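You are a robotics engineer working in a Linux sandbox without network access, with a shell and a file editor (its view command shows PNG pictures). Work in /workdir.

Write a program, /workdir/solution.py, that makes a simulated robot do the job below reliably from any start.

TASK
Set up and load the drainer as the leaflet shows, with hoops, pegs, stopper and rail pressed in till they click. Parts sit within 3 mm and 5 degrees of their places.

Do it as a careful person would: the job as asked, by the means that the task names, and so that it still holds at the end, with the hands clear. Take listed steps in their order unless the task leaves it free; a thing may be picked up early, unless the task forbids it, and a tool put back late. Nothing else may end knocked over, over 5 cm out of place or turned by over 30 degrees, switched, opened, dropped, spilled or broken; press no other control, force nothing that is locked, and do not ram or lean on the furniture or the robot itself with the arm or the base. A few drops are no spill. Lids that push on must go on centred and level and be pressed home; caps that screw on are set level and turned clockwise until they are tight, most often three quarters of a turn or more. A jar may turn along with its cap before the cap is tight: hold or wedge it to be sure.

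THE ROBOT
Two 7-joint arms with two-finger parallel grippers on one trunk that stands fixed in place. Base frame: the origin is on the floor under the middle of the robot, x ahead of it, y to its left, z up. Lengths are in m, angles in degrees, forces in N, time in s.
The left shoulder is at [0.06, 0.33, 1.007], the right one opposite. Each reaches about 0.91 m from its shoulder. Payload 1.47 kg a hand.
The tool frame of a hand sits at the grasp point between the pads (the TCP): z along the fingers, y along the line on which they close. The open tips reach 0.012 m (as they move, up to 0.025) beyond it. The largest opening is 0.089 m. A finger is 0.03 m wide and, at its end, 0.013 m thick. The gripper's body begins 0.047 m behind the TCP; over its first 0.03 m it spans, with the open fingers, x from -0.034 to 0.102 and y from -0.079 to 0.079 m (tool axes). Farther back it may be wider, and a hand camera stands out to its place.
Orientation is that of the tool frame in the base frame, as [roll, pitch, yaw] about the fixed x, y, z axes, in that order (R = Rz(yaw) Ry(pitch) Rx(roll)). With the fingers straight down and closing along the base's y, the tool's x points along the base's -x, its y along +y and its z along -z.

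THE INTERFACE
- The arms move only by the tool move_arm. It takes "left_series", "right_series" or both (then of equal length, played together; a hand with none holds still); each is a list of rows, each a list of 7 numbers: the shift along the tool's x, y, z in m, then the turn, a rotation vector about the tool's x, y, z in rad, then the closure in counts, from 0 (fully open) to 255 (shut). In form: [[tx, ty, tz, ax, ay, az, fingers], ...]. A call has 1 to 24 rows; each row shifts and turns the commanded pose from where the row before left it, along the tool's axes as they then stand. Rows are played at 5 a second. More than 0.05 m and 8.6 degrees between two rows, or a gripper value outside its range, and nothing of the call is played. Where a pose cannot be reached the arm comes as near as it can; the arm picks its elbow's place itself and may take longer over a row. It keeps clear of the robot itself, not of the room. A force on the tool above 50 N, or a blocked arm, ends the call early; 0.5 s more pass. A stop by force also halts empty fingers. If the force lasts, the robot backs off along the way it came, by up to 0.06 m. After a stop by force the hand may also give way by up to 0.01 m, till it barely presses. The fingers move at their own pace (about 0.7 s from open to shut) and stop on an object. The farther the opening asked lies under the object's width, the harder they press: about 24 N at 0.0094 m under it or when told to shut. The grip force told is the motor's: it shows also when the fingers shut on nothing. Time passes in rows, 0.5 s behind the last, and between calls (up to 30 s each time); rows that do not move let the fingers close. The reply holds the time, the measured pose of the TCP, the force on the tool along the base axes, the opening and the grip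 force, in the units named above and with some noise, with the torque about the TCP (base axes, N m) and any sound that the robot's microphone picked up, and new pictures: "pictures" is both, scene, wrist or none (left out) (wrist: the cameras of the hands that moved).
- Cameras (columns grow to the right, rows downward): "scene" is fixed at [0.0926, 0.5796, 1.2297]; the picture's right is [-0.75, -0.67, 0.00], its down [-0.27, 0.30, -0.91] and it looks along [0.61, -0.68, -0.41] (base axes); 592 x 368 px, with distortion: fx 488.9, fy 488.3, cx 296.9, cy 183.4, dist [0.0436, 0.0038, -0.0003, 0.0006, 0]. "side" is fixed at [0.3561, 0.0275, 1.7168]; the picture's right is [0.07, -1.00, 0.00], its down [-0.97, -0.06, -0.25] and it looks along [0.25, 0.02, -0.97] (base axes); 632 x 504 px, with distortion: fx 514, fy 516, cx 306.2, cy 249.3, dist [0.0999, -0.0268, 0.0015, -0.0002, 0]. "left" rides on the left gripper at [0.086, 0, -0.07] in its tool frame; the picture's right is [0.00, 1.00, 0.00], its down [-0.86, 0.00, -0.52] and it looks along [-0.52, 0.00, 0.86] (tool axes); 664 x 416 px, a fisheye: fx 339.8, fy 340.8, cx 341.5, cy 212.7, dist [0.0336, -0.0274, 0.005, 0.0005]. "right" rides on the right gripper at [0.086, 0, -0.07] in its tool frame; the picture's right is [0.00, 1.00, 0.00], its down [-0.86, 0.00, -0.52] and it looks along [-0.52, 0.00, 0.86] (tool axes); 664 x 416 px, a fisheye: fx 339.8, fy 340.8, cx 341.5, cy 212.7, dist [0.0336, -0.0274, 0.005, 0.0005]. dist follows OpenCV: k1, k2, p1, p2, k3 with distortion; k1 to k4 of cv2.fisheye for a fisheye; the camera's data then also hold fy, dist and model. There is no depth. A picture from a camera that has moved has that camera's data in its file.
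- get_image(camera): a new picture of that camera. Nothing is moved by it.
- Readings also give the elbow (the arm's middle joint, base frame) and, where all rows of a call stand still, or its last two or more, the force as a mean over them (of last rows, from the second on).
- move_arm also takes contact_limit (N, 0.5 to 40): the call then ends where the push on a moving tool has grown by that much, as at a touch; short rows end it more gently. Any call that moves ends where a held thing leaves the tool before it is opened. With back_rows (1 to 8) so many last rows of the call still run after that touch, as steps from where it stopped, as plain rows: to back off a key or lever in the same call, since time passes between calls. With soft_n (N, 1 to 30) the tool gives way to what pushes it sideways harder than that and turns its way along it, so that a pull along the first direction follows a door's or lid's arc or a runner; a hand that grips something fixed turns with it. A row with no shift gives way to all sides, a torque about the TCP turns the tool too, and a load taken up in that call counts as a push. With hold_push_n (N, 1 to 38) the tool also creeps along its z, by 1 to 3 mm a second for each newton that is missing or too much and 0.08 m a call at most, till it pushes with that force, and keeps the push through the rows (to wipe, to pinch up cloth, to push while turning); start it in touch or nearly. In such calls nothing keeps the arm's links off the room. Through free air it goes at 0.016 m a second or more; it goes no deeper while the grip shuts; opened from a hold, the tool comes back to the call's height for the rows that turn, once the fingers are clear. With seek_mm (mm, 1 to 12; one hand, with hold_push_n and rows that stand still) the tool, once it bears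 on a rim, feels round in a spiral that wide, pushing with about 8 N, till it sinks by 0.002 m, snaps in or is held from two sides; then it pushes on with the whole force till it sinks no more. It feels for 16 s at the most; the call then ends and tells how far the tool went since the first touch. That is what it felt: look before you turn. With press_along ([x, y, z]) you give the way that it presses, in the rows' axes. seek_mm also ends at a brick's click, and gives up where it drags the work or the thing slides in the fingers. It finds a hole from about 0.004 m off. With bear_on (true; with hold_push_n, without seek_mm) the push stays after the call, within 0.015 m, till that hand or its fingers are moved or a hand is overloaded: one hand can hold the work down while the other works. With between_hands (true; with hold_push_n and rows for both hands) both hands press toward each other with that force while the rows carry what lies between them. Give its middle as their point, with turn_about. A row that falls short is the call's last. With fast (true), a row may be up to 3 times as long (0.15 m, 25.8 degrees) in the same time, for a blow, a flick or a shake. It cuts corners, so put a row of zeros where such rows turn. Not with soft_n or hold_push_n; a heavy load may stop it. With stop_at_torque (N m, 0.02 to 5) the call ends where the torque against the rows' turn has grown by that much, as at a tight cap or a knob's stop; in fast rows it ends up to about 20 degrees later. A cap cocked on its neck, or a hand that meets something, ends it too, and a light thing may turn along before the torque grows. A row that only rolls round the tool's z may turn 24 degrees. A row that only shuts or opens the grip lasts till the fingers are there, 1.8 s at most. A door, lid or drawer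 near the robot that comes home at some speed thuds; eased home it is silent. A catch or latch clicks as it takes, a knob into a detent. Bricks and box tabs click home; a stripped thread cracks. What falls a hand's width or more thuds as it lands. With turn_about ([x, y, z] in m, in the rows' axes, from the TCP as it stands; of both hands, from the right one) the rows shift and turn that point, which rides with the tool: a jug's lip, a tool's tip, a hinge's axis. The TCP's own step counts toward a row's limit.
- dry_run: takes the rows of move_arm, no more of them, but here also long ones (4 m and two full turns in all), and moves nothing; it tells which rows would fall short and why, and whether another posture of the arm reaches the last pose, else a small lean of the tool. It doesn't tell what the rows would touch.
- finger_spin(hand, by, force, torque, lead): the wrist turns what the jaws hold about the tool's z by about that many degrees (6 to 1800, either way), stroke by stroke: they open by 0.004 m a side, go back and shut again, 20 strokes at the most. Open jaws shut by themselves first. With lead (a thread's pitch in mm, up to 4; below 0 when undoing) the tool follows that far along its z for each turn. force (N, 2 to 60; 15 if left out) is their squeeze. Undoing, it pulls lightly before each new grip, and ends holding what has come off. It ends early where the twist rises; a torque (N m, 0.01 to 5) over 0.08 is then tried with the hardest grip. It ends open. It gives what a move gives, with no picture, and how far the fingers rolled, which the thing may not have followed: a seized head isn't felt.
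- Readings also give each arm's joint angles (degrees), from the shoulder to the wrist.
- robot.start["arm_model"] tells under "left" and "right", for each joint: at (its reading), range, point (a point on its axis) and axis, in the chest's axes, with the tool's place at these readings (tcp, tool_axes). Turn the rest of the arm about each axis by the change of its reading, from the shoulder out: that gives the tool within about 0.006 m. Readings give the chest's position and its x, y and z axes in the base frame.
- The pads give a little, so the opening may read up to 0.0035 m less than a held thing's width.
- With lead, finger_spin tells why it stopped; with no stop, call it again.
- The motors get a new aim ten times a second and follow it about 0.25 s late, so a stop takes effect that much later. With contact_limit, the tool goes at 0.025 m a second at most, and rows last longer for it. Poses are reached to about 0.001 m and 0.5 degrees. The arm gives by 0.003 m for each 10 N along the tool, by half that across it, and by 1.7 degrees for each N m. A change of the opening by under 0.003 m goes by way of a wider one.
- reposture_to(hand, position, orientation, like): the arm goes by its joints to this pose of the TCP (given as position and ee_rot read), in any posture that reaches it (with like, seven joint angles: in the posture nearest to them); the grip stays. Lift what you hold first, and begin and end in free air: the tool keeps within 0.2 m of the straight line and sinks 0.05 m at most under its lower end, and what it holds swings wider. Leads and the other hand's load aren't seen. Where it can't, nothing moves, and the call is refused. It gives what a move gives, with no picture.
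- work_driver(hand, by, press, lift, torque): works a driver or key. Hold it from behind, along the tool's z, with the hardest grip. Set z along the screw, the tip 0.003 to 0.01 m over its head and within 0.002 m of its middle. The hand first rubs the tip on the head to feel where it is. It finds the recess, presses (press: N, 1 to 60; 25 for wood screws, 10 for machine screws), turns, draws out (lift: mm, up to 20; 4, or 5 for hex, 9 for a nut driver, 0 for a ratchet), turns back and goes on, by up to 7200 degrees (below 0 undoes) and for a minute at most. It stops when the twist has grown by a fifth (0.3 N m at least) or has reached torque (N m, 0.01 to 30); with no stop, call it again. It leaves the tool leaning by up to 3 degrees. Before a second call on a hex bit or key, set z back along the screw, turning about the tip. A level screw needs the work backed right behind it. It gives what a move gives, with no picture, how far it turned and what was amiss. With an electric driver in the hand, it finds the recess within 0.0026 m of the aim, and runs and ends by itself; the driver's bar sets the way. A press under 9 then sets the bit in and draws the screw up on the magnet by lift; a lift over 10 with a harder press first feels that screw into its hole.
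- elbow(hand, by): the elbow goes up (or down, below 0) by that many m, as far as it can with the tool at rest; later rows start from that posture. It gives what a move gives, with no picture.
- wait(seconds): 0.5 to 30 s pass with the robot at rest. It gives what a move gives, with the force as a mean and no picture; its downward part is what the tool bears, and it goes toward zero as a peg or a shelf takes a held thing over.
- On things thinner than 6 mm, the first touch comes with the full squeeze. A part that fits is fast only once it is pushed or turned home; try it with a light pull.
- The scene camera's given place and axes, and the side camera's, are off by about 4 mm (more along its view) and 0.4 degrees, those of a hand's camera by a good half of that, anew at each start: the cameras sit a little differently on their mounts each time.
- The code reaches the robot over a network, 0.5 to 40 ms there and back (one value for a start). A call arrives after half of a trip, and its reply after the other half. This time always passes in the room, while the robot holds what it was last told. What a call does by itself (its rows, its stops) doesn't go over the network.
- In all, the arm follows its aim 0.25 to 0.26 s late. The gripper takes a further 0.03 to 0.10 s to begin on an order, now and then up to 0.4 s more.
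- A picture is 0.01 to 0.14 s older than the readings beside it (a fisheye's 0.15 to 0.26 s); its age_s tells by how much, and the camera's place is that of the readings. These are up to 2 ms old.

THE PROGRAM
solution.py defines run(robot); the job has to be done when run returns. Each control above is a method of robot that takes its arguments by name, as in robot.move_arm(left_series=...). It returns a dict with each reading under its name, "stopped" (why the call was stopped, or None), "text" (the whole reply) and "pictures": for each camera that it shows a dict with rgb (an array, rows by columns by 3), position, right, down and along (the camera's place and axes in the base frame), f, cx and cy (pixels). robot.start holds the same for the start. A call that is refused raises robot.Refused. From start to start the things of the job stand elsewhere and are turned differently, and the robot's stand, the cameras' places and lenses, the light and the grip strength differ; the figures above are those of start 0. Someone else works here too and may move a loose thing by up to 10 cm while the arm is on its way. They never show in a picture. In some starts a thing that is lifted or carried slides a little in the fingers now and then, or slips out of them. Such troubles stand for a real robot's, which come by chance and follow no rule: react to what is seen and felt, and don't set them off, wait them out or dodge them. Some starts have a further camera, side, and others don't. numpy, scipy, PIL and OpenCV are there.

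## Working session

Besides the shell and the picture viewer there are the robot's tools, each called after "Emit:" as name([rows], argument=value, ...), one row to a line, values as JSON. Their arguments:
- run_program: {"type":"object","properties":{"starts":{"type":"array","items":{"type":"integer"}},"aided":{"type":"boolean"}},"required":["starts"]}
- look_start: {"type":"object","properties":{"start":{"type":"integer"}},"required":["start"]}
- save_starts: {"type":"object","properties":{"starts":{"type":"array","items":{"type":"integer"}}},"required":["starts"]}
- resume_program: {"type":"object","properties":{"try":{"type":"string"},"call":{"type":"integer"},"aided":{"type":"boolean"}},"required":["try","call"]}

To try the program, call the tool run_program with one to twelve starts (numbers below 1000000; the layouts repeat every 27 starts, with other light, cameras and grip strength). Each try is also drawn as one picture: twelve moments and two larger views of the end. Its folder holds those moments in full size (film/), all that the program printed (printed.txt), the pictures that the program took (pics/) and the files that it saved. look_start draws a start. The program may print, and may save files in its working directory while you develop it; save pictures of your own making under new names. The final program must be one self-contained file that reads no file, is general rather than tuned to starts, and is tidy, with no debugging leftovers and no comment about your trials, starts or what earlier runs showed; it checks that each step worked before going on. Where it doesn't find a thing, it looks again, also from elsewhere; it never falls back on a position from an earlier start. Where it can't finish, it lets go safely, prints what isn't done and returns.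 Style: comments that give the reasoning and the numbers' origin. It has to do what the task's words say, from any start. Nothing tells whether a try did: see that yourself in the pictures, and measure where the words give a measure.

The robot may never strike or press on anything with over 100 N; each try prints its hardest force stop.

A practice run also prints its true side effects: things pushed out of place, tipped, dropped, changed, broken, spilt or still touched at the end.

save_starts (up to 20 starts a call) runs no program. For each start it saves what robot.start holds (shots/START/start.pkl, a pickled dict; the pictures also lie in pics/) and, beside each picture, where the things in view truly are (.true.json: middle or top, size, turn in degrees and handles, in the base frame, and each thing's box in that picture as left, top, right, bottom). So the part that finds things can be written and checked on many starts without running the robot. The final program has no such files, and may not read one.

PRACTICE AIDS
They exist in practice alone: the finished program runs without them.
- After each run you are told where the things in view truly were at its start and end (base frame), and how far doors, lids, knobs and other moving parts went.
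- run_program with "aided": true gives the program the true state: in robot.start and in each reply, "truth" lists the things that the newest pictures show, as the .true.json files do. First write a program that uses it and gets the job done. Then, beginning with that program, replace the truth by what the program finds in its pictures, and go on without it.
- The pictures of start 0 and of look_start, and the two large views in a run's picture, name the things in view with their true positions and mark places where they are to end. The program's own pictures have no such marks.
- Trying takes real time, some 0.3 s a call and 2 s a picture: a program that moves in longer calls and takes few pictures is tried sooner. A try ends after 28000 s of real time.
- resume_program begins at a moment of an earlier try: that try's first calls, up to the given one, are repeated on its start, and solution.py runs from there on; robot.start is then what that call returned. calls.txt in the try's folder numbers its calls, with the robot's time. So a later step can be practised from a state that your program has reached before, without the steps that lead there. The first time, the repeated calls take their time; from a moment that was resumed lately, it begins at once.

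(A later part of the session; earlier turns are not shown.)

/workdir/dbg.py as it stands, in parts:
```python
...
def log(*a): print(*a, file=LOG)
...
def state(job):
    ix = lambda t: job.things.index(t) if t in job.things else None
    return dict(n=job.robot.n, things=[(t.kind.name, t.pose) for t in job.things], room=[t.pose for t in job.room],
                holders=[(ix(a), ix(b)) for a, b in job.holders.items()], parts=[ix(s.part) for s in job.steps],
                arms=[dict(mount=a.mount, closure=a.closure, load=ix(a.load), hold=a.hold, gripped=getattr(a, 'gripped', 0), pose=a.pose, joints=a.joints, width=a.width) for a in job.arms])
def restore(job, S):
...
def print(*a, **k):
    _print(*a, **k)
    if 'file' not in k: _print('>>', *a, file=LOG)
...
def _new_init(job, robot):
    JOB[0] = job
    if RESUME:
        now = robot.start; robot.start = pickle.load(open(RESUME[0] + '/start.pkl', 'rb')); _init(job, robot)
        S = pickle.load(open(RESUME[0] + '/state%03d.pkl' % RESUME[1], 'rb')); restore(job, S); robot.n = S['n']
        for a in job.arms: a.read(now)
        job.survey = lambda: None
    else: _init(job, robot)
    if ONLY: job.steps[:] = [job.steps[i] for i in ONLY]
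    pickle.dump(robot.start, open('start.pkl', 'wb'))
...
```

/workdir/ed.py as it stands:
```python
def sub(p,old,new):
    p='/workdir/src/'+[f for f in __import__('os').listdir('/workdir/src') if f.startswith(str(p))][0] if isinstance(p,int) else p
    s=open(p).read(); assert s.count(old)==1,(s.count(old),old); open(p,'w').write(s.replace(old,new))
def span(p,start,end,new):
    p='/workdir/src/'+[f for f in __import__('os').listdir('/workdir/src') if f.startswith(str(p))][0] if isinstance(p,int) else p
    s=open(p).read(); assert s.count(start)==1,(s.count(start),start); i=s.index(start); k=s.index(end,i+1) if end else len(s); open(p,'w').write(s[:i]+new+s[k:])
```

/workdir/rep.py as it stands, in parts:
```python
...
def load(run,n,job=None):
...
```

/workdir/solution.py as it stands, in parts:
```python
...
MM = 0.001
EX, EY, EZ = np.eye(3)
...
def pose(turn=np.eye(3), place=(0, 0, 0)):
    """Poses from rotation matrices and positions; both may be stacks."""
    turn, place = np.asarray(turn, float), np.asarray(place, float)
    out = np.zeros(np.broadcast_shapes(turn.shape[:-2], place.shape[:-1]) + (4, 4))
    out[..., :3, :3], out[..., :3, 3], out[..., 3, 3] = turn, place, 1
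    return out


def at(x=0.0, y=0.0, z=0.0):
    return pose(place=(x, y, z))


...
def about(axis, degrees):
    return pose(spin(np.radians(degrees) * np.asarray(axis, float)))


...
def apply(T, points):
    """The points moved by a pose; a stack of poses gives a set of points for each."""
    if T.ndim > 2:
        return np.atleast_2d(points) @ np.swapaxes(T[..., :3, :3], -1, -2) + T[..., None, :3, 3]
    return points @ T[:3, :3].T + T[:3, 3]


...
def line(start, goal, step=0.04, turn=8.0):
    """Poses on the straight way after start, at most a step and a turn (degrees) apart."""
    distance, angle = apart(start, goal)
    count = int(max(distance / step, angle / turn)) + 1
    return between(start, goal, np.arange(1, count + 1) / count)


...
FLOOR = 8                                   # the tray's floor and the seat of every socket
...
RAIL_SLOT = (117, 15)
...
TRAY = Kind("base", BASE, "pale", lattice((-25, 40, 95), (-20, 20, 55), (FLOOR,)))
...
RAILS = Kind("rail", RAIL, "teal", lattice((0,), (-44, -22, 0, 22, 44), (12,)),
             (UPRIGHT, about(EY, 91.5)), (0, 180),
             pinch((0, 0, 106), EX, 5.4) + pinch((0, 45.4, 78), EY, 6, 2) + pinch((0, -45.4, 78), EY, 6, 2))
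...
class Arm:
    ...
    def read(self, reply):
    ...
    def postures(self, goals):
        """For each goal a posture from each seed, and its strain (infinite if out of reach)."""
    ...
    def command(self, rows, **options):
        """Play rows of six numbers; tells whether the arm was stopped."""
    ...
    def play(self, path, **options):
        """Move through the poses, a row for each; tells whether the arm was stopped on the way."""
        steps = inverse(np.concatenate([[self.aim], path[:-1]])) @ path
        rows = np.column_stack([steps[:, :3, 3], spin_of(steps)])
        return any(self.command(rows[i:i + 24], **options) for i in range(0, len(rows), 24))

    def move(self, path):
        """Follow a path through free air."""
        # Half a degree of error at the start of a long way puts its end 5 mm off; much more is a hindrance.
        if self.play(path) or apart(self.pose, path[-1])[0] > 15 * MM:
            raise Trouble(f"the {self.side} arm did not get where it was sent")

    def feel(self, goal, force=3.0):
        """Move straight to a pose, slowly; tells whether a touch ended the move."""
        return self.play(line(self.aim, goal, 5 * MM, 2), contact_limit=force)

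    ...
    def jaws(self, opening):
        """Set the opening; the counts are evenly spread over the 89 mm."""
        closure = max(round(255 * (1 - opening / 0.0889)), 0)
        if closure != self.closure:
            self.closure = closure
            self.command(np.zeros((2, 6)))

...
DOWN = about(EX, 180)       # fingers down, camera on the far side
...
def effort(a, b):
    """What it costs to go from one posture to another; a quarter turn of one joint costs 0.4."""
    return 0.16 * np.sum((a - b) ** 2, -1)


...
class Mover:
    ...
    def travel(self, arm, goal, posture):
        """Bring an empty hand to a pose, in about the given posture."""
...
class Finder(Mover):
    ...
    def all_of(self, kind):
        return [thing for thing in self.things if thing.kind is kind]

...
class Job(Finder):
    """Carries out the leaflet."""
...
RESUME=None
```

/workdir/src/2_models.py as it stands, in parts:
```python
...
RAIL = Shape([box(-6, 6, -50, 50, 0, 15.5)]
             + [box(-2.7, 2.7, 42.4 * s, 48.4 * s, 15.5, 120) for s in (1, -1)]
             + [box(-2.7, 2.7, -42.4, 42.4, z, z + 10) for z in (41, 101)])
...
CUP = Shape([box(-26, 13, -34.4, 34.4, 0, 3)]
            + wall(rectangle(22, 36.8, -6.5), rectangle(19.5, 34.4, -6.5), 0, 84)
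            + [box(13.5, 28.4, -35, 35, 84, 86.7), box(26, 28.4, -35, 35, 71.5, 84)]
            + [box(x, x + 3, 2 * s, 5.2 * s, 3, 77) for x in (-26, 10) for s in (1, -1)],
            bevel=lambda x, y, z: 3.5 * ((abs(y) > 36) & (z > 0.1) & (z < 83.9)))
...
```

```bash
cd /workdir && export OMP_NUM_THREADS=1 OPENBLAS_NUM_THREADS=1; cat > t22.py <<'E'
from rep import *
for run,n in (('019_start5',66),('019_start5',78),('019_start5',90),('019_start0',67),('019_start1',None),('019_start3',None)):
    if n is None: continue
    d=pickle.load(open('runs/%s/look%03d.pkl'%(run,n),'rb'))
    print(run,n)
    for t in d['truth']:
        if t['name'] in('steel rail','hooked cutlery cup','cup divider','drainer base'): print('  ',{k:v for k,v in t.items() if k not in('box',)})
print(CUP.middle*1e3,CUP.low*1e3,CUP.high*1e3,RAIL.middle*1e3)
E
python3 t22.py; ls start0/pics; cat start0/pics/000_scene.json | head -50
```

```text
019_start5 66
   {'name': 'drainer base', 'centre': [0.701, -0.055, 0.767], 'size': [0.27, 0.15, 0.03], 'yaw': -90.0, 'tilt': 0, 'foot_top_z': [0.752, 0.782]}
   {'name': 'hooked cutlery cup', 'centre': [0.716, -0.151, 0.831], 'size': [0.057, 0.074, 0.088], 'yaw': -90.0, 'tilt': 2, 'foot_top_z': [0.787, 0.876]}
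   {'name': 'cup divider', 'centre': [0.544, -0.328, 0.756], 'size': [0.037, 0.012, 0.099], 'yaw': 55.0, 'tilt': 87, 'foot_top_z': [0.747, 0.765]}
   {'name': 'steel rail', 'centre': [0.716, -0.172, 0.82], 'size': [0.012, 0.1, 0.12], 'yaw': -90.0, 'tilt': 0, 'foot_top_z': [0.76, 0.88]}
019_start5 78
   {'name': 'drainer base', 'centre': [0.701, -0.055, 0.767], 'size': [0.27, 0.15, 0.03], 'yaw': -90.0, 'tilt': 0, 'foot_top_z': [0.752, 0.782]}
   {'name': 'hooked cutlery cup', 'centre': [0.716, -0.151, 0.831], 'size': [0.057, 0.074, 0.088], 'yaw': -90.0, 'tilt': 2, 'foot_top_z': [0.787, 0.876]}
   {'name': 'cup divider', 'centre': [0.715, -0.143, 0.94], 'size': [0.037, 0.012, 0.099], 'yaw': 91.0, 'tilt': 1, 'foot_top_z': [0.89, 0.99]}
   {'name': 'steel rail', 'centre': [0.716, -0.172, 0.82], 'size': [0.012, 0.1, 0.12], 'yaw': -90.0, 'tilt': 0, 'foot_top_z': [0.76, 0.88]}
019_start5 90
   {'name': 'drainer base', 'centre': [0.701, -0.055, 0.767], 'size': [0.27, 0.15, 0.03], 'yaw': -90.0, 'tilt': 0, 'foot_top_z': [0.752, 0.782]}
   {'name': 'hooked cutlery cup', 'centre': [0.715, -0.142, 0.829], 'size': [0.057, 0.074, 0.088], 'yaw': -90.0, 'tilt': 10, 'foot_top_z': [0.781, 0.877]}
   {'name': 'cup divider', 'centre': [0.714, -0.134, 0.838], 'size': [0.037, 0.012, 0.099], 'yaw': 90.0, 'tilt': 10, 'foot_top_z': [0.786, 0.89]}
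   {'name': 'steel rail', 'centre': [0.716, -0.165, 0.821], 'size': [0.012, 0.1, 0.12], 'yaw': -90.0, 'tilt': 8, 'foot_top_z': [0.761, 0.882]}
019_start0 67
   {'name': 'drainer base', 'centre': [0.701, -0.005, 0.767], 'size': [0.27, 0.15, 0.03], 'yaw': -90.0, 'tilt': 0, 'foot_top_z': [0.752, 0.782]}
   {'name': 'hooked cutlery cup', 'centre': [0.715, -0.092, 0.829], 'size': [0.057, 0.074, 0.088], 'yaw': -90.0, 'tilt': 10, 'foot_top_z': [0.781, 0.877]}
   {'name': 'cup divider', 'centre': [0.593, -0.141, 0.756], 'size': [0.037, 0.012, 0.099], 'yaw': 25.0, 'tilt': 87, 'foot_top_z': [0.747, 0.765]}
   {'name': 'steel rail', 'centre': [0.716, -0.115, 0.821], 'size': [0.012, 0.1, 0.12], 'yaw': -90.0, 'tilt': 8, 'foot_top_z': [0.761, 0.882]}
[-0.05  0.   43.35] [-28.5 -36.8   0. ] [28.4 36.8 86.7] [ 0.  0. 60.]
000_left.json
000_left.png
000_right.json
000_right.png
000_scene.json
000_scene.png
000_side.json
000_side.png
{"position": [0.0926, 0.5796, 1.2297], "right": [-0.7454, -0.6666, 0.0], "down": [-0.2727, 0.305, -0.9125], "along": [0.6082, -0.6802, -0.4091], "f": 488.9, "cx": 296.9, "cy": 183.4, "fy": 488.3, "dist": [0.0436, 0.0038, -0.0003, 0.0006, 0], "model": "radial", "age_s": 0.116}
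```

View /workdir/start0/pics/000_side.png

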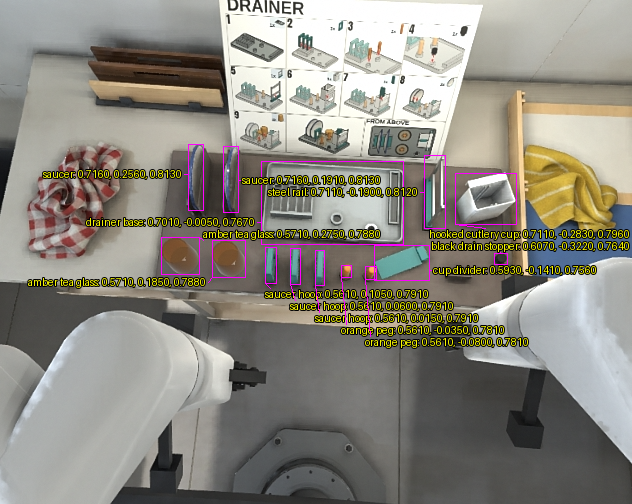

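```bash
cd /workdir && cat > mk.py <<'E'
import sys,glob,os
src=''.join(open(f).read() for f in sorted(glob.glob('/workdir/src/[0-9]_*.py')))
if len(sys.argv)>1 and sys.argv[1]=='final': pass
else:
    src+=open('/workdir/dbg.py').read()
    src+='\nONLY=[%s]'%os.environ.get('ONLY','')
    src+='\nRESUME=%r\n'%((('/workdir/runs/'+sys.argv[1],int(sys.argv[2])) if len(sys.argv)>2 else None),)
    if os.environ.get('EXP'): src+=open('/workdir/'+os.environ['EXP']).read()
compile(src,'s','exec'); open('/workdir/solution.py','w').write(src)
E
cat > x1.py <<'E'
def work(job):
    arm=job.arms[1]; rail=job.all_of(RAILS)[0]; R=job.all_of(TRAY)[0].pose@at(*np.array([*RAIL_SLOT,FLOOR])*MM)
    def tool(x,y,z): return pose(R[:3,:3]@(about(EZ,90)@DOWN)[:3,:3],apply(R,np.array([x,y,z])*MM)+0.0245*EZ)
    T=tool(0,0,150); P,S=arm.postures(T); job.travel(arm,T,P[np.argmin(S+effort(P,arm.joints))])
    arm.jaws(0)
    def popped(): return 'pop' in job.heard
    job.heard=''
    for y,f in ((0,5),(0,12),(12,5),(12,12),(24,5),(24,12),(45,3),(45,6),(45,12)):
        log('--- press',y,f)
        top=120 if y>40 else 111
        arm.move(line(arm.aim,tool(0,y,130),0.01)); arm.feel(tool(0,y,top+3))
        arm.play(line(arm.aim,tool(0,y,top-3),0.4*MM),contact_limit=2)
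        arm.command(np.zeros((10,6)),hold_push_n=f)
        log(job.robot.last['text'][:600])
        arm.move(line(arm.aim,tool(0,y,130),0.005))
        if popped(): break
    if not popped():
        arm.move(line(arm.aim,tool(30,0,130),0.01)); arm.move(line(arm.aim,tool(30,0,103),0.01)); arm.move(line(arm.aim,tool(20,0,103),0.005))
        for i in range(40):
            arm.command(np.array([[*(arm.pose[:3,:3].T@(-R[:3,0]*0.25*MM)),0,0,0]]+[[0]*6]*4))
            log('      ',job.robot.last['right_contact_force'])
            if popped(): break
        arm.move(line(arm.aim,tool(30,0,103),0.005));arm.move(line(arm.aim,tool(30,0,150),0.01))
Job.work=work; Job.finish=lambda job:0
E
EXP=x1.py ONLY=6,7,8,11,12 python3 mk.py 019_start5 44; ls runs/019_start5 | head -30; sed -n 40,48p runs/019_start5/calls.txt | cut -c1-150
```

```text
calls.txt
film
film.png
log.txt
look004.pkl
look006.pkl
look010.pkl
look012.pkl
look016.pkl
look018.pkl
look022.pkl
look024.pkl
look027.pkl
look037.pkl
look044.pkl
look047.pkl
look058.pkl
look066.pkl
look069.pkl
look078.pkl
look090.pkl
look092.pkl
look096.pkl
look098.pkl
look102.pkl
look104.pkl
look107.pkl
look109.pkl
look111.pkl
look114.pkl
40 109.2 s move_arm
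41 111.0 s move_arm
42 112.3 s move_arm
43 113.8 s move_arm
44 114.6 s move_arm
45 120.9 s move_arm
46 122.4 s move_arm
47 123.1 s move_arm
48 126.0 s move_arm
```

Emit:
resume_program(try="019_start5", call=44)

```text
start 5: the program crashed; ended at 117 s after 1 calls; force stops 0; side effects: none; picture: runs/020_start5/film.png
truly, at the start (base frame, m): drainer base middle [0.701, -0.055, 0.767], turned -90.0 degrees; hooked cutlery cup middle [0.623, -0.302, 0.796], turned -175.0 degrees; cup divider middle [0.544, -0.328, 0.756], turned 55.0 degrees; saucer middle [0.716, 0.141, 0.813], turned -90.0 degrees; saucer middle [0.716, 0.206, 0.813], turned -90.0 degrees; amber tea glass middle [0.571, 0.135, 0.788], turned -90.0 degrees; amber tea glass middle [0.571, 0.225, 0.788], turned -90.0 degrees; saucer hoop middle [0.561, 0.055, 0.791], turned -90.0 degrees; saucer hoop middle [0.561, 0.01, 0.791], turned -90.0 degrees; saucer hoop middle [0.561, -0.035, 0.791], turned -90.0 degrees; orange peg middle [0.561, -0.085, 0.781], turned -90.0 degrees; orange peg middle [0.561, -0.13, 0.781], turned -90.0 degrees; black drain stopper middle [0.773, -0.294, 0.764], turned -155.0 degrees; steel rail middle [0.711, -0.24, 0.812], turned -90.0 degrees; brown parts board middle [0.656, -0.055, 0.778], turned -90.0 degrees; yellow dish cloth middle [0.746, -0.514, 0.762]
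truly, at the end (base frame, m): drainer base middle [0.701, -0.055, 0.767], turned -90.0 degrees; hooked cutlery cup middle [0.623, -0.302, 0.796], turned -175.0 degrees; cup divider middle [0.544, -0.328, 0.756], turned 55.0 degrees; saucer middle [0.716, 0.141, 0.813], turned -90.0 degrees; saucer middle [0.716, 0.206, 0.813], turned -90.0 degrees; amber tea glass middle [0.571, 0.135, 0.788], turned -90.0 degrees; amber tea glass middle [0.571, 0.225, 0.788], turned -90.0 degrees; saucer hoop middle [0.561, 0.055, 0.791], turned -90.0 degrees; saucer hoop middle [0.561, 0.01, 0.791], turned -90.0 degrees; saucer hoop middle [0.561, -0.035, 0.791], turned -90.0 degrees; orange peg middle [0.561, -0.085, 0.781], turned -90.0 degrees; orange peg middle [0.561, -0.13, 0.781], turned -90.0 degrees; black drain stopper middle [0.773, -0.294, 0.764], turned -155.0 degrees; steel rail middle [0.716, -0.172, 0.82], turned -90.0 degrees; brown parts board middle [0.656, -0.055, 0.778], turned -90.0 degrees; drainer leaflet middle [0.899, -0.055, 0.873], turned -90.0 degrees
Traceback (most recent call last):
  File "solution.py", line 1857, in run
    try: _run(Spy(robot))
         ~~~~^^^^^^^^^^^^
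  File "solution.py", line 1745, in run
    stage()
    ~~~~~^^
  File "solution.py", line 1867, in work
    T=tool(0,0,150); P,S=arm.postures(T); job.travel(arm,T,P[np.argmin(S+effort(P,arm.joints))])
                                          ~~~~~~~~~~^^^^^^^^^^^^^^^^^^^^^^^^^^^^^^^^^^^^^^^^^^^^
  File "solution.py", line 1113, in travel
    return self.follow_route(arm, *way)
           ~~~~~~~~~~~~~~~~~^^^^^^^^^^^
  File "solution.py", line 1061, in follow_route
    arm.move(path)
    ~~~~~~~~^^^^^^
  File "solution.py", line 916, in move
    if self.play(path) or apart(self.pose, path[-1])[0] > 15 * MM:
       ~~~~~~~~~^^^^^^
  File "solution.py", line 911, in play
    return any(self.command(rows[i:i + 24], **options) for i in range(0, len(rows), 24))
  File "solution.py", line 911, in <genexpr>
    return any(self.command(rows[i:i + 24], **options) for i in range(0, len(rows), 24))
               ~~~~~~~~~~~~^^^^^^^^^^^^^^^^^^^^^^^^^^^
  File "solution.py", line 895, in command
    reply = self.robot.move_arm(**{self.side + "_series": [[*row, self.closure] for row in rows.tolist()]}, **options)
  File "solution.py", line 1766, in call
    try: r = getattr(s.r, name)(**kw)
             ~~~~~~~~~~~~~~~~~~^^^^^^
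Refused: row 1 steps farther than a row can; nothing moved
```

```bash
cd /workdir && python3 - <<'E'
from ed import *
sub('/workdir/dbg.py',"        for a in job.arms: a.read(now)\n","        for a, d in zip(job.arms, S['arms']): a.read(now); a.aim = d.get('aim', a.pose)\n")
sub('/workdir/dbg.py',"pose=a.pose, joints=a.joints, width=a.width)","pose=a.pose, aim=a.aim, joints=a.joints, width=a.width)")
E
EXP=x1.py ONLY=6,7,8,11,12 python3 mk.py 019_start5 44
```

```text
(no output)
```

Emit:
resume_program(try="019_start5", call=44)

```text
start 5: the program ran to its end; ended at 137 s after 12 calls; force stops 0; side effects: none; picture: runs/021_start5/film.png
truly, at the start (base frame, m): drainer base middle [0.701, -0.055, 0.767], turned -90.0 degrees; hooked cutlery cup middle [0.623, -0.302, 0.796], turned -175.0 degrees; cup divider middle [0.544, -0.328, 0.756], turned 55.0 degrees; saucer middle [0.716, 0.141, 0.813], turned -90.0 degrees; saucer middle [0.716, 0.206, 0.813], turned -90.0 degrees; amber tea glass middle [0.571, 0.135, 0.788], turned -90.0 degrees; amber tea glass middle [0.571, 0.225, 0.788], turned -90.0 degrees; saucer hoop middle [0.561, 0.055, 0.791], turned -90.0 degrees; saucer hoop middle [0.561, 0.01, 0.791], turned -90.0 degrees; saucer hoop middle [0.561, -0.035, 0.791], turned -90.0 degrees; orange peg middle [0.561, -0.085, 0.781], turned -90.0 degrees; orange peg middle [0.561, -0.13, 0.781], turned -90.0 degrees; black drain stopper middle [0.773, -0.294, 0.764], turned -155.0 degrees; steel rail middle [0.711, -0.24, 0.812], turned -90.0 degrees; brown parts board middle [0.656, -0.055, 0.778], turned -90.0 degrees; yellow dish cloth middle [0.746, -0.514, 0.762]
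truly, at the end (base frame, m): drainer base middle [0.701, -0.055, 0.767], turned -90.0 degrees; hooked cutlery cup middle [0.623, -0.302, 0.796], turned -175.0 degrees; cup divider middle [0.544, -0.328, 0.756], turned 55.0 degrees; saucer middle [0.716, 0.141, 0.813], turned -90.0 degrees; saucer middle [0.716, 0.206, 0.813], turned -90.0 degrees; amber tea glass middle [0.571, 0.135, 0.788], turned -90.0 degrees; amber tea glass middle [0.571, 0.225, 0.788], turned -90.0 degrees; saucer hoop middle [0.561, 0.055, 0.791], turned -90.0 degrees; saucer hoop middle [0.561, 0.01, 0.791], turned -90.0 degrees; saucer hoop middle [0.561, -0.035, 0.791], turned -90.0 degrees; orange peg middle [0.561, -0.085, 0.781], turned -90.0 degrees; orange peg middle [0.561, -0.13, 0.781], turned -90.0 degrees; black drain stopper middle [0.773, -0.294, 0.764], turned -155.0 degrees; steel rail middle [0.716, -0.172, 0.82], turned -90.0 degrees; brown parts board middle [0.656, -0.055, 0.778], turned -90.0 degrees; drainer leaflet middle [0.899, -0.055, 0.873], turned -90.0 degrees
Not done: rail, cup, divider, glass, glass
```

```bash
cd /workdir && cut -c1-260 runs/021_start5/log.txt | grep -v "^right_\|^left_\|^time_s\|^chest" | head -120
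```

```text
  #45 t119 r n6  p[ 716.4 -173.3  935.3] e[ 0.5 -0.4  0.1] F[ 0  1 -1] w12.1  
  #46 t120 r n2  p[ 716.1 -172.2  935.4] e[0.2 0.7 0.2] F[1 0 0] w0.0  
--- press 0 5
  #47 t121 r n3  p[ 715.1 -171.6  915.6] e[-0.8  1.3  0.4] F[0 0 0] w0.0  
  #48 t123 r n4 c3.0 p[ 715.9 -172.5  899. ] e[-0.   0.4 -0.2] F[ 0 -1  0] w0.0  
  #49 t126 r n15 c2 p[ 716.  -173.5  896.5]  F[0 0 1] w0.0 TOUCH12 
  #50 t128 r n10 h5 p[ 716.3 -173.4  896.4] e[ 0.3  0.1 -0.1] F[-2  0  4] w0.0  
  #51 t130 r n4  p[ 715.  -172.4  912. ] e[-0.9  0.5 -3.2] F[1 0 1] w0.0  
--- press 0 12
  #52 t130 r n1  p[ 715.3 -172.4  911.4] e[-0.6  0.5 -3.8] F[ 0 -1  1] w0.0  
  #53 t132 r n4 c3.0 p[ 715.3 -172.5  896.4] e[-0.6  0.4 -2.8] F[0 1 1] w0.0  
  #54 t133 r n15 c2 p[ 715.2 -172.6  896.4]  F[0 0 1] w0.0 TOUCH4 
  #55 t136 r n10 h12 p[ 715.9 -172.1  896.2] e[ 0.7  0.5 -0.2] F[-3 -1 11] w0.0  
  #56 t137 r n4  p[ 715.6 -173.8  905.6] e[-0.3 -0.9 -9.6] F[ 0 -2  1] w0.0  heard: pop
>> Not done: rail, cup, divider, glass, glass
cpu 2
```

```bash
cd /workdir && cat > x1.py <<'E'
def work(job):
    arm=job.arms[1]; rail=job.all_of(RAILS)[0]; R=job.all_of(TRAY)[0].pose@at(*np.array([*RAIL_SLOT,FLOOR])*MM)
    def tool(x,y,z): return pose(R[:3,:3]@(about(EZ,90)@DOWN)[:3,:3],apply(R,np.array([x,y,z])*MM)+0.0245*EZ)
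    T=tool(0,0,150); P,S=arm.postures(T); job.travel(arm,T,P[np.argmin(S+effort(P,arm.joints))])
    arm.jaws(0)
    def popped(): return 'pop' in job.heard
    job.heard=''
    def creep(way,step,count,most):
        for i in range(count):
            arm.command(np.array([[*(arm.pose[:3,:3].T@(way*step*MM)),0,0,0]]+[[0]*6]*4))
            F=np.array(job.robot.last['right_contact_force']); log('      ',F,job.robot.last['right_torque'])
            if popped() or abs(F@way)>most: break
        arm.command(np.array([[*(arm.pose[:3,:3].T@(-way*step*MM)),0,0,0]]*min(24,i+6)))
    if MODE==0:
        log('--- post')
        arm.move(line(arm.aim,tool(0,45,135),0.01)); arm.feel(tool(0,45,121.5)); creep(-EZ,0.7,20,9)
        arm.move(line(arm.aim,tool(0,45,135),0.005))
        if not popped():
            log('--- side')
            arm.move(line(arm.aim,tool(30,0,135),0.01)); arm.move(line(arm.aim,tool(30,0,103),0.01)); arm.move(line(arm.aim,tool(13,0,103),0.005)); creep(-R[:3,0],0.3,40,8)
            arm.move(line(arm.aim,tool(30,0,103),0.005));arm.move(line(arm.aim,tool(30,0,150),0.01))
    else:
        log('--- cup rim')
        arm.move(line(arm.aim,tool(-47,0,135),0.01)); arm.feel(tool(-47,0,112.5)); creep(-EZ,0.5,30,9)
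        arm.move(line(arm.aim,tool(-47,0,150),0.005))
Job.work=work; Job.finish=lambda job:0
MODE=RESUME[1]==66
E
EXP=x1.py ONLY=6,7,8,11,12 python3 mk.py 019_start5 44
```

```text
(no output)
```

Emit:
resume_program(try="019_start5", call=44)

```text
start 5: the program ran to its end; ended at 122 s after 3 calls; force stops 0; side effects: none; picture: runs/022_start5/film.png
truly, at the start (base frame, m): drainer base middle [0.701, -0.055, 0.767], turned -90.0 degrees; hooked cutlery cup middle [0.623, -0.302, 0.796], turned -175.0 degrees; cup divider middle [0.544, -0.328, 0.756], turned 55.0 degrees; saucer middle [0.716, 0.141, 0.813], turned -90.0 degrees; saucer middle [0.716, 0.206, 0.813], turned -90.0 degrees; amber tea glass middle [0.571, 0.135, 0.788], turned -90.0 degrees; amber tea glass middle [0.571, 0.225, 0.788], turned -90.0 degrees; saucer hoop middle [0.561, 0.055, 0.791], turned -90.0 degrees; saucer hoop middle [0.561, 0.01, 0.791], turned -90.0 degrees; saucer hoop middle [0.561, -0.035, 0.791], turned -90.0 degrees; orange peg middle [0.561, -0.085, 0.781], turned -90.0 degrees; orange peg middle [0.561, -0.13, 0.781], turned -90.0 degrees; black drain stopper middle [0.773, -0.294, 0.764], turned -155.0 degrees; steel rail middle [0.711, -0.24, 0.812], turned -90.0 degrees; brown parts board middle [0.656, -0.055, 0.778], turned -90.0 degrees; yellow dish cloth middle [0.746, -0.514, 0.762]
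truly, at the end (base frame, m): drainer base middle [0.701, -0.055, 0.767], turned -90.0 degrees; hooked cutlery cup middle [0.623, -0.302, 0.796], turned -175.0 degrees; cup divider middle [0.544, -0.328, 0.756], turned 55.0 degrees; saucer middle [0.716, 0.141, 0.813], turned -90.0 degrees; saucer middle [0.716, 0.206, 0.813], turned -90.0 degrees; amber tea glass middle [0.571, 0.135, 0.788], turned -90.0 degrees; amber tea glass middle [0.571, 0.225, 0.788], turned -90.0 degrees; saucer hoop middle [0.561, 0.055, 0.791], turned -90.0 degrees; saucer hoop middle [0.561, 0.01, 0.791], turned -90.0 degrees; saucer hoop middle [0.561, -0.035, 0.791], turned -90.0 degrees; orange peg middle [0.561, -0.085, 0.781], turned -90.0 degrees; orange peg middle [0.561, -0.13, 0.781], turned -90.0 degrees; black drain stopper middle [0.773, -0.294, 0.764], turned -155.0 degrees; steel rail middle [0.716, -0.172, 0.82], turned -90.0 degrees; brown parts board middle [0.656, -0.055, 0.778], turned -90.0 degrees; drainer leaflet middle [0.899, -0.055, 0.873], turned -90.0 degrees
the right arm did not get where it was sent
Not done: rail, cup, divider, glass, glass
```

```bash
cd /workdir && cut -c1-160 runs/022_start5/log.txt | awk '/^  #/{p=$0; sub(/ e\[.*\] F/," F",p); printf "\n%s", p; next}{printf " %s", $0}' | cut -c1-150; EXP=x1.py ONLY=6,7,8,11,12 python3 mk.py 019_start5 66
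```

```text
  #45 t119 r n6  p[ 716.2 -172.7  935.5] F[ 0  1 -1] w12.1  
  #46 t120 r n2  p[ 716.2 -172.7  935.5] F[0 0 0] w0.0   --- post
  #47 t122 r n5  p[ 746.  -172.1  925.4] F[0 0 0] w0.0   >> the right arm did not get where it was sent >> Not done: rail, cup, divider, glass, glass 
```

Emit:
resume_program(try="019_start5", call=66)

```text
start 5: the program ran to its end; ended at 227 s after 36 calls; force stops 0; side effects: none; picture: runs/023_start5/film.png
truly, at the start (base frame, m): drainer base middle [0.701, -0.055, 0.767], turned -90.0 degrees; hooked cutlery cup middle [0.623, -0.302, 0.796], turned -175.0 degrees; cup divider middle [0.544, -0.328, 0.756], turned 55.0 degrees; saucer middle [0.716, 0.141, 0.813], turned -90.0 degrees; saucer middle [0.716, 0.206, 0.813], turned -90.0 degrees; amber tea glass middle [0.571, 0.135, 0.788], turned -90.0 degrees; amber tea glass middle [0.571, 0.225, 0.788], turned -90.0 degrees; saucer hoop middle [0.561, 0.055, 0.791], turned -90.0 degrees; saucer hoop middle [0.561, 0.01, 0.791], turned -90.0 degrees; saucer hoop middle [0.561, -0.035, 0.791], turned -90.0 degrees; orange peg middle [0.561, -0.085, 0.781], turned -90.0 degrees; orange peg middle [0.561, -0.13, 0.781], turned -90.0 degrees; black drain stopper middle [0.773, -0.294, 0.764], turned -155.0 degrees; steel rail middle [0.711, -0.24, 0.812], turned -90.0 degrees; brown parts board middle [0.656, -0.055, 0.778], turned -90.0 degrees; yellow dish cloth middle [0.746, -0.514, 0.762]
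truly, at the end (base frame, m): drainer base middle [0.701, -0.055, 0.767], turned -90.0 degrees; hooked cutlery cup middle [0.714, -0.143, 0.829], turned -90.0 degrees; cup divider middle [0.544, -0.328, 0.756], turned 55.0 degrees; saucer middle [0.716, 0.141, 0.813], turned -90.0 degrees; saucer middle [0.716, 0.206, 0.813], turned -90.0 degrees; amber tea glass middle [0.571, 0.135, 0.788], turned -90.0 degrees; amber tea glass middle [0.571, 0.225, 0.788], turned -90.0 degrees; saucer hoop middle [0.561, 0.055, 0.791], turned -90.0 degrees; saucer hoop middle [0.561, 0.01, 0.791], turned -90.0 degrees; saucer hoop middle [0.561, -0.035, 0.791], turned -90.0 degrees; orange peg middle [0.561, -0.085, 0.781], turned -90.0 degrees; orange peg middle [0.561, -0.13, 0.781], turned -90.0 degrees; black drain stopper middle [0.773, -0.294, 0.764], turned -155.0 degrees; steel rail middle [0.716, -0.165, 0.821], turned -90.0 degrees; brown parts board middle [0.656, -0.055, 0.778], turned -90.0 degrees; drainer leaflet middle [0.899, -0.055, 0.873], turned -90.0 degrees
Not done: rail, cup, divider, glass, glass
```

```bash
cd /workdir && cut -c1-160 runs/023_start5/log.txt | awk '/^  #/{p=$0; sub(/ e\[.*\] F/," F",p); printf "\n%s", p; next}{printf " %s", $0}' | cut -c1-150
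```

```text
  #67 t168 r n6  p[ 716.1 -173.5  934.6] F[0 0 1] w63.3  
  #68 t170 r n2  p[ 716.2 -173.4  935. ] F[0 0 0] w0.0   --- cup rim
  #69 t172 r n5  p[ 717.6 -127.5  920.4] F[ 0  1 -1] w0.0  
  #70 t173 r n5 c3.0 p[ 716.  -126.4  896.6] F[0 0 0] w0.0  
  #71 t175 r n5  p[ 716.1 -126.5  897.1] F[1 0 0] w0.0          [0.6 0.2 0. ] [0.01, 0.0, 0.0]
  #72 t176 r n5  p[ 716.6 -127.2  896.2] F[1 0 0] w0.0          [0.9 0.  0.1] [0.0, 0.0, -0.02]
  #73 t178 r n5  p[ 716.6 -127.2  896.1] F[-1  1  1] w0.0          [-0.8  1.   0.6] [-0.01, -0.01, -0.03]
  #74 t179 r n5  p[ 716.5 -127.5  895.1] F[0 0 0] w0.0          [-0.4  0.1 -0.1] [0.0, 0.0, 0.01]
  #75 t181 r n5  p[ 716.6 -127.5  895.1] F[ 0 -1  0] w0.0          [ 0.3 -1.1 -0.3] [-0.04, 0.03, -0.02]
  #76 t182 r n5  p[ 716.6 -127.5  895.1] F[ 0  0 -1] w0.0          [-0.5  0.2 -0.7] [-0.02, -0.01, 0.0]
  #77 t184 r n5  p[ 716.4 -127.3  894. ] F[-2  1  0] w0.0          [-1.5  0.7  0.5] [0.01, 0.01, 0.03]
  #78 t185 r n5  p[ 716.4 -127.2  894. ] F[0 0 1] w0.0          [-0.4  0.5  0.6] [0.01, 0.0, -0.03]
  #79 t187 r n5  p[ 716.3 -127.5  893.1] F[0 0 1] w0.0          [-0.2  0.2  0.9] [0.01, -0.02, -0.01]
  #80 t188 r n5  p[ 716.4 -127.5  893.1] F[0 0 0] w0.0          [-0.1  0.4 -0.3] [-0.01, 0.01, -0.02]
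  #81 t190 r n5  p[ 716.5 -127.4  892.1] F[0 0 0] w0.0          [ 0.3 -0.2  0. ] [-0.05, 0.01, 0.03]
  #82 t191 r n5  p[ 716.6 -127.4  892.1] F[0 0 0] w0.0          [-0.1  0.  -0.5] [0.03, 0.01, 0.0]
  #83 t193 r n5  p[ 716.5 -127.4  892.1] F[-1  0  0] w0.0          [-0.6  0.4 -0.4] [0.02, -0.01, -0.03]
  #84 t194 r n5  p[ 716.5 -127.4  891. ] F[1 0 0] w0.0          [ 0.6 -0.2 -0.5] [-0.03, 0.02, 0.03]
  #85 t196 r n5  p[ 716.5 -127.4  891. ] F[ 1  0 -1] w0.0          [ 1.   0.  -1.2] [-0.01, 0.02, 0.02]
  #86 t198 r n5  p[ 716.2 -126.5  890.2] F[ 0 -1  0] w0.0          [ 0.  -0.7  0.4] [0.01, -0.01, 0.01]
  #87 t199 r n5  p[ 716.1 -126.4  889. ] F[0 1 0] w0.0          [-0.3  0.8 -0.2] [0.02, 0.01, -0.05]
  #88 t201 r n5  p[ 716.1 -126.4  889.1] F[ 0 -1  0] w0.0          [-0.2 -0.6  0.1] [0.06, 0.0, 0.02]
  #89 t202 r n5  p[ 716.4 -126.4  888.2] F[0 0 0] w0.0          [ 0.  -0.4 -0.2] [-0.01, 0.02, -0.02]
  #90 t204 r n5  p[ 716.4 -126.4  888.2] F[ 0 -1  0] w0.0          [-0.2 -0.9  0. ] [-0.01, 0.02, 0.0]
  #91 t205 r n5  p[ 716.1 -126.3  886.8] F[0 0 0] w0.0          [-0.5 -0.5 -0.4] [0.0, 0.01, 0.04]
  #92 t207 r n5  p[ 716.1 -126.2  886.8] F[0 0 0] w0.0          [ 0.5 -0.2 -0.5] [0.01, 0.03, 0.0]
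  #93 t208 r n5  p[ 716.2 -126.4  886.1] F[0 0 0] w0.0          [ 0.   0.2 -0.4] [0.02, -0.02, 0.0]
  #94 t210 r n5  p[ 716.2 -126.4  886.1] F[ 1 -1  0] w0.0          [ 0.9 -0.8 -0.1] [0.0, 0.02, 0.02]
  #95 t211 r n5  p[ 716.2 -126.5  884.9] F[0 0 0] w0.0          [-0.1  0.1  0.2] [-0.02, -0.01, 0.03]
  #96 t213 r n5  p[ 716.2 -126.5  884.9] F[ 1  0 -1] w0.0          [ 0.6 -0.3 -0.7] [-0.04, 0.02, -0.04]
  #97 t214 r n5  p[ 716.2 -126.4  884.1] F[0 0 0] w0.0          [-0.2  0.   0.1] [-0.01, -0.01, -0.01]
  #98 t216 r n5  p[ 716.2 -126.4  884.1] F[0 0 1] w0.0          [-0.5  0.1  0.7] [0.02, 0.0, 0.02]
  #99 t217 r n5  p[ 716.3 -126.6  883.3] F[1 0 1] w0.0          [ 0.6 -0.1  0.9] [0.0, 0.01, -0.02]
  #100 t219 r n5  p[ 716.3 -126.6  883.3] F[-1  0  0] w0.0          [-0.6  0.2 -0.1] [0.02, -0.03, -0.02]
  #101 t224 r n24  p[ 716.4 -125.5  894.9] F[0 0 0] w0.0  
  #102 t226 r n9  p[ 716.4 -126.8  934.2] F[ 0  0 -1] w0.0   >> Not done: rail, cup, divider, glass, glass cpu 1
```

```bash
cd /workdir && grep -n "heard" runs/023_start5/log.txt; cat runs/023_start5/printed.txt | head; grep -n "heard" runs/019_start*/log.txt | cut -c1-200; grep -c heard runs/018_start*/log.txt;  grep -n "pop" runs/01[0-8]_start*/log.txt | cut -c1-200 | head -20
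```

```text
Not done: rail, cup, divider, glass, glass
runs/019_start0/log.txt:58:  #41 t115 r n12 c13 p[ 714.8 -122.   879.1]  F[ 1  0 -1] w5.3 TOUCH6 heard: snap
runs/019_start0/log.txt:91:  #64 t165 r n19 c2.5 p[ 714.2 -100.1  875.2]  F[0 1 0] w56.7 TOUCH16 heard: pop
runs/019_start1/log.txt:60:  #43 t119 r n12 c13 p[ 717.2 -221.9  888.8]  F[ 0 -2 -1] w5.2 TOUCH6 heard: snap
runs/019_start1/log.txt:91:  #64 t173 r n20 c2.5 p[ 715.5 -193.4  865.6]  F[0 0 0] w73.9 TOUCH17 heard: pop
runs/019_start3/log.txt:58:  #41 t117 r n12 c13 p[714.3 -71.9 885. ]  F[-2 -2  1] w4.7 TOUCH6 heard: snap
runs/019_start3/log.txt:119:  #84 t241 r n19 c2.5 p[714.8 -49.  887.7]  F[0 0 0] w56.7 TOUCH11 heard: pop
runs/019_start5/log.txt:58:  #41 t111 r n12 c13 p[ 713.9 -172.   878.7]  F[ 0  0 -2] w4.8 TOUCH6 heard: snap
runs/019_start5/log.txt:125:  #86 t229 r n24 c2.5 p[ 693.5 -142.4  911.6] e[ 0.8 -0.7 -0.6] F[ 0 -1  0] w28.3  heard: pop
runs/018_start0/log.txt:8
runs/018_start1/log.txt:5
runs/018_start3/log.txt:6
runs/018_start5/log.txt:8
runs/012_start0/log.txt:84:  #52 t129 move l n2  p[698.  105.4 840.2] F[ 0.1 -1.1  0.4] w11.9  heard: pop
runs/012_start0/log.txt:115:  #73 t166 move l n2  p[698.8 105.6 840.1] F[ 0.9 -0.3 -0.1] w11.9  heard: pop
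runs/012_start3/log.txt:86:  #54 t141 move l n2  p[698.6 156.1 842.2] F[ 0.3 -0.6  0.8] w12.2  heard: pop
runs/012_start3/log.txt:197:  #135 t273 move l n2  p[702.   97.6 835. ] F[ 0.6 -0.8  0.4] w49.7  heard: pop
runs/012_start5/log.txt:85:  #53 t142 move l n6  p[700.5  54.2 872.2] F[0.5 0.4 0.1] w12.0  heard: pop
runs/012_start5/log.txt:117:  #75 t176 move l n2  p[698.2  54.7 840.8] F[-0.1  0.1  0.7] w11.8  heard: pop
runs/018_start0/log.txt:437:  #298 t653 r n3 c3.0 p[715.2 -96.6 894. ] e[-0.1 -0.7  0.1] F[ 0  0 -1] w56.8  heard: pop
runs/018_start5/log.txt:322:  #212 t475 r n3 c3.0 p[ 714.6 -144.2  895.1]  F[ 0  0 -1] w57.2 TOUCH3 heard: pop
```

View /workdir/runs/023_start5/film.png

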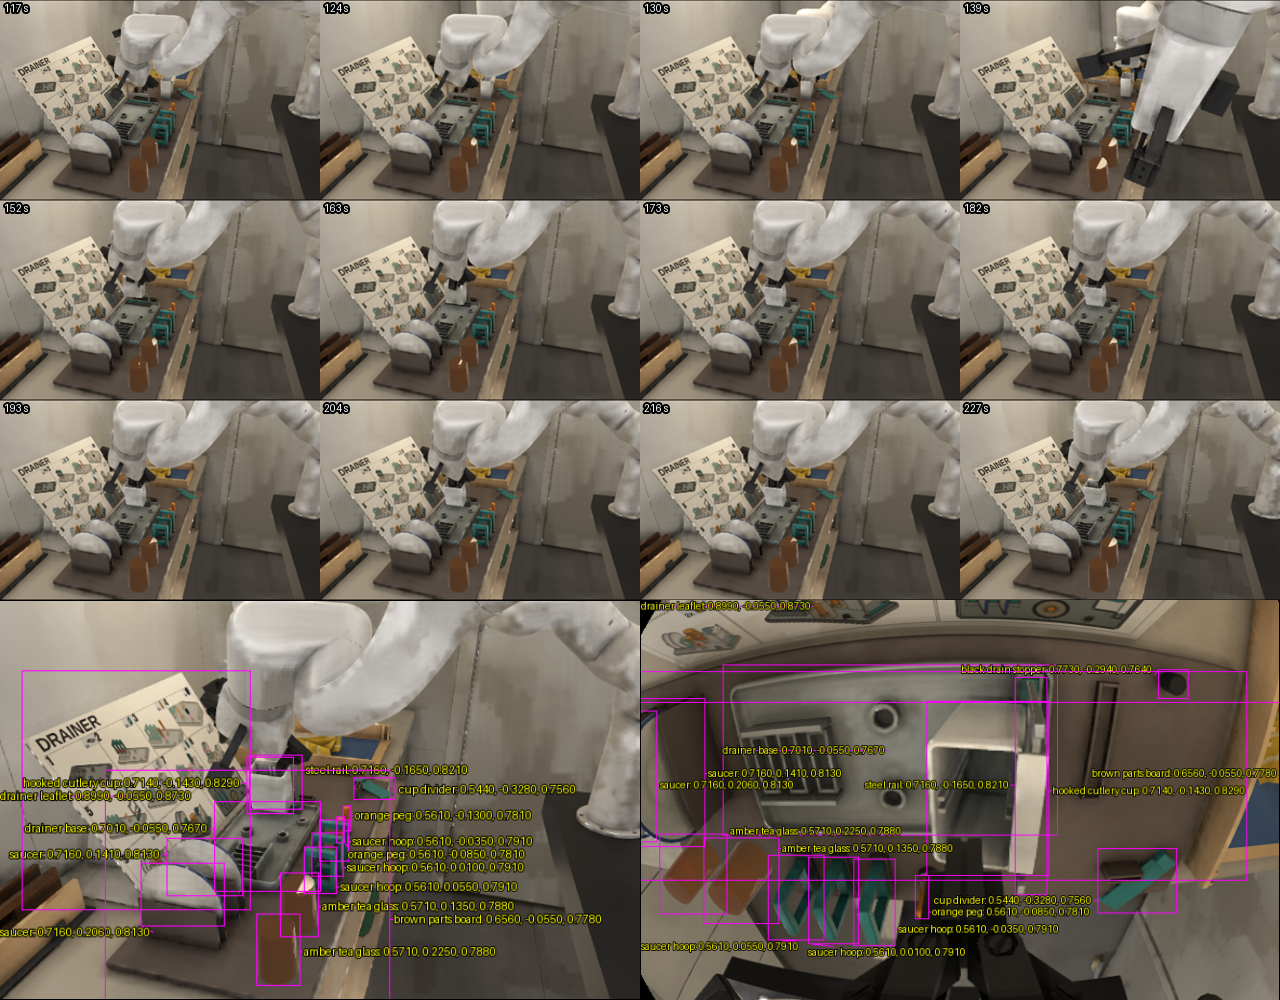

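```bash
cd /workdir && sed -i 's/tool(0,45,/tool(0,-45,/g' x1.py && EXP=x1.py ONLY=6,7,8,11,12 python3 mk.py 019_start5 44
```

```text
(no output)
```

Emit:
resume_program(try="019_start5", call=44)

```text
start 5: the program ran to its end; ended at 148 s after 19 calls; force stops 0; side effects: none; picture: runs/024_start5/film.png
truly, at the start (base frame, m): drainer base middle [0.701, -0.055, 0.767], turned -90.0 degrees; hooked cutlery cup middle [0.623, -0.302, 0.796], turned -175.0 degrees; cup divider middle [0.544, -0.328, 0.756], turned 55.0 degrees; saucer middle [0.716, 0.141, 0.813], turned -90.0 degrees; saucer middle [0.716, 0.206, 0.813], turned -90.0 degrees; amber tea glass middle [0.571, 0.135, 0.788], turned -90.0 degrees; amber tea glass middle [0.571, 0.225, 0.788], turned -90.0 degrees; saucer hoop middle [0.561, 0.055, 0.791], turned -90.0 degrees; saucer hoop middle [0.561, 0.01, 0.791], turned -90.0 degrees; saucer hoop middle [0.561, -0.035, 0.791], turned -90.0 degrees; orange peg middle [0.561, -0.085, 0.781], turned -90.0 degrees; orange peg middle [0.561, -0.13, 0.781], turned -90.0 degrees; black drain stopper middle [0.773, -0.294, 0.764], turned -155.0 degrees; steel rail middle [0.711, -0.24, 0.812], turned -90.0 degrees; brown parts board middle [0.656, -0.055, 0.778], turned -90.0 degrees; yellow dish cloth middle [0.746, -0.514, 0.762]
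truly, at the end (base frame, m): drainer base middle [0.701, -0.055, 0.767], turned -90.0 degrees; hooked cutlery cup middle [0.623, -0.302, 0.796], turned -175.0 degrees; cup divider middle [0.544, -0.328, 0.756], turned 55.0 degrees; saucer middle [0.716, 0.141, 0.813], turned -90.0 degrees; saucer middle [0.716, 0.206, 0.813], turned -90.0 degrees; amber tea glass middle [0.571, 0.135, 0.788], turned -90.0 degrees; amber tea glass middle [0.571, 0.225, 0.788], turned -90.0 degrees; saucer hoop middle [0.561, 0.055, 0.791], turned -90.0 degrees; saucer hoop middle [0.561, 0.01, 0.791], turned -90.0 degrees; saucer hoop middle [0.561, -0.035, 0.791], turned -90.0 degrees; orange peg middle [0.561, -0.085, 0.781], turned -90.0 degrees; orange peg middle [0.561, -0.13, 0.781], turned -90.0 degrees; black drain stopper middle [0.773, -0.294, 0.764], turned -155.0 degrees; steel rail middle [0.716, -0.172, 0.82], turned -90.0 degrees; brown parts board middle [0.656, -0.055, 0.778], turned -90.0 degrees; drainer leaflet middle [0.899, -0.055, 0.873], turned -90.0 degrees
Not done: rail, cup, divider, glass, glass
```

```bash
cd /workdir && cut -c1-160 runs/024_start5/log.txt | awk '/^  #/{p=$0; sub(/ e\[.*\] F.*w0.0/," ",p); printf "\n%s", p; next}{printf " %s", $0}' | cut -c1-150 | tr -s ' '
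```

```text
 #45 t119 r n6 p[ 715.9 -172.5 935. ] e[-0. 0.4 -0.2] F[ 0 1 -1] w12.1 
 #46 t120 r n2 p[ 715.9 -172.5 934.9] --- post
 #47 t122 r n5 p[ 670.6 -171.8 920.7] 
 #48 t123 r n3 c3.0 p[ 670.8 -173.2 906.3] 
 #49 t124 r n5 p[ 670.7 -173. 906.6] [0.6 0. 0.5] [0.0, 0.01, 0.06]
 #50 t126 r n5 p[ 670.4 -172. 905.4] [-0.2 0.6 0.2] [0.02, 0.01, 0.0]
 #51 t128 r n5 p[ 671.5 -171.4 904.4] [1.1 0.3 1.1] [0.0, 0.0, 0.01]
 #52 t129 r n5 p[ 670.7 -172.1 904.7] [ 0.6 0.2 -0.2] [-0.03, -0.03, 0.0]
 #53 t131 r n5 p[ 670.8 -172. 904.5] [0.5 0.7 2.7] [0.01, -0.02, 0.04]
 #54 t132 r n5 p[ 670.8 -172. 904.5] [-0.8 -0.6 3.3] [-0.02, 0.0, -0.03]
 #55 t134 r n5 p[ 670.9 -172. 904.5] [-2. -0.6 5.5] [-0.01, 0.02, 0.0]
 #56 t135 r n5 p[ 670.9 -172.1 904.5] [-1.6 -1. 6. ] [0.02, 0.05, 0.01]
 #57 t137 r n5 p[ 670.9 -172. 904.5] [-2.5 -0.9 7.1] [0.01, 0.06, 0.0]
 #58 t138 r n5 p[ 671. -172.1 904.5] [-2.1 -0.1 6.3] [0.05, 0.04, 0.01]
 #59 t140 r n5 p[ 671. -172.1 904.4] [-2.5 0.7 7.9] [0.0, 0.1, 0.01]
 #60 t141 r n5 p[ 671.1 -172.1 904.4] [-2.8 0.6 7.2] [0.02, 0.08, 0.0]
 #61 t143 r n5 p[ 671.1 -172.1 904.4] [-3.5 -0.6 9.3] [-0.01, 0.09, 0.0]
 #62 t147 r n18 p[ 670.5 -172.5 909.9] heard: pop
 #63 t148 r n3 p[ 671.5 -172.2 920. ] >> Not done: rail, cup, divider, glass, glass cpu 2
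```

```bash
cd /workdir && python3 - <<'E'
from ed import *
span('/workdir/x1.py',"        log('--- post')","        if not popped():","")
E
EXP=x1.py ONLY=6,7,8,11,12 python3 mk.py 019_start5 44
```

```text
(no output)
```

Emit:
resume_program(try="019_start5", call=44)

```text
start 5: the program ran to its end; ended at 130 s after 9 calls; force stops 0; side effects: none; picture: runs/025_start5/film.png
truly, at the start (base frame, m): drainer base middle [0.701, -0.055, 0.767], turned -90.0 degrees; hooked cutlery cup middle [0.623, -0.302, 0.796], turned -175.0 degrees; cup divider middle [0.544, -0.328, 0.756], turned 55.0 degrees; saucer middle [0.716, 0.141, 0.813], turned -90.0 degrees; saucer middle [0.716, 0.206, 0.813], turned -90.0 degrees; amber tea glass middle [0.571, 0.135, 0.788], turned -90.0 degrees; amber tea glass middle [0.571, 0.225, 0.788], turned -90.0 degrees; saucer hoop middle [0.561, 0.055, 0.791], turned -90.0 degrees; saucer hoop middle [0.561, 0.01, 0.791], turned -90.0 degrees; saucer hoop middle [0.561, -0.035, 0.791], turned -90.0 degrees; orange peg middle [0.561, -0.085, 0.781], turned -90.0 degrees; orange peg middle [0.561, -0.13, 0.781], turned -90.0 degrees; black drain stopper middle [0.773, -0.294, 0.764], turned -155.0 degrees; steel rail middle [0.711, -0.24, 0.812], turned -90.0 degrees; brown parts board middle [0.656, -0.055, 0.778], turned -90.0 degrees; yellow dish cloth middle [0.746, -0.514, 0.762]
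truly, at the end (base frame, m): drainer base middle [0.701, -0.055, 0.767], turned -90.0 degrees; hooked cutlery cup middle [0.623, -0.302, 0.796], turned -175.0 degrees; cup divider middle [0.544, -0.328, 0.756], turned 55.0 degrees; saucer middle [0.716, 0.141, 0.813], turned -90.0 degrees; saucer middle [0.716, 0.206, 0.813], turned -90.0 degrees; amber tea glass middle [0.571, 0.135, 0.788], turned -90.0 degrees; amber tea glass middle [0.571, 0.225, 0.788], turned -90.0 degrees; saucer hoop middle [0.561, 0.055, 0.791], turned -90.0 degrees; saucer hoop middle [0.561, 0.01, 0.791], turned -90.0 degrees; saucer hoop middle [0.561, -0.035, 0.791], turned -90.0 degrees; orange peg middle [0.561, -0.085, 0.781], turned -90.0 degrees; orange peg middle [0.561, -0.13, 0.781], turned -90.0 degrees; black drain stopper middle [0.773, -0.294, 0.764], turned -155.0 degrees; steel rail middle [0.716, -0.172, 0.82], turned -90.0 degrees; brown parts board middle [0.656, -0.055, 0.778], turned -90.0 degrees; drainer leaflet middle [0.899, -0.055, 0.873], turned -90.0 degrees
Not done: rail, cup, divider, glass, glass
```

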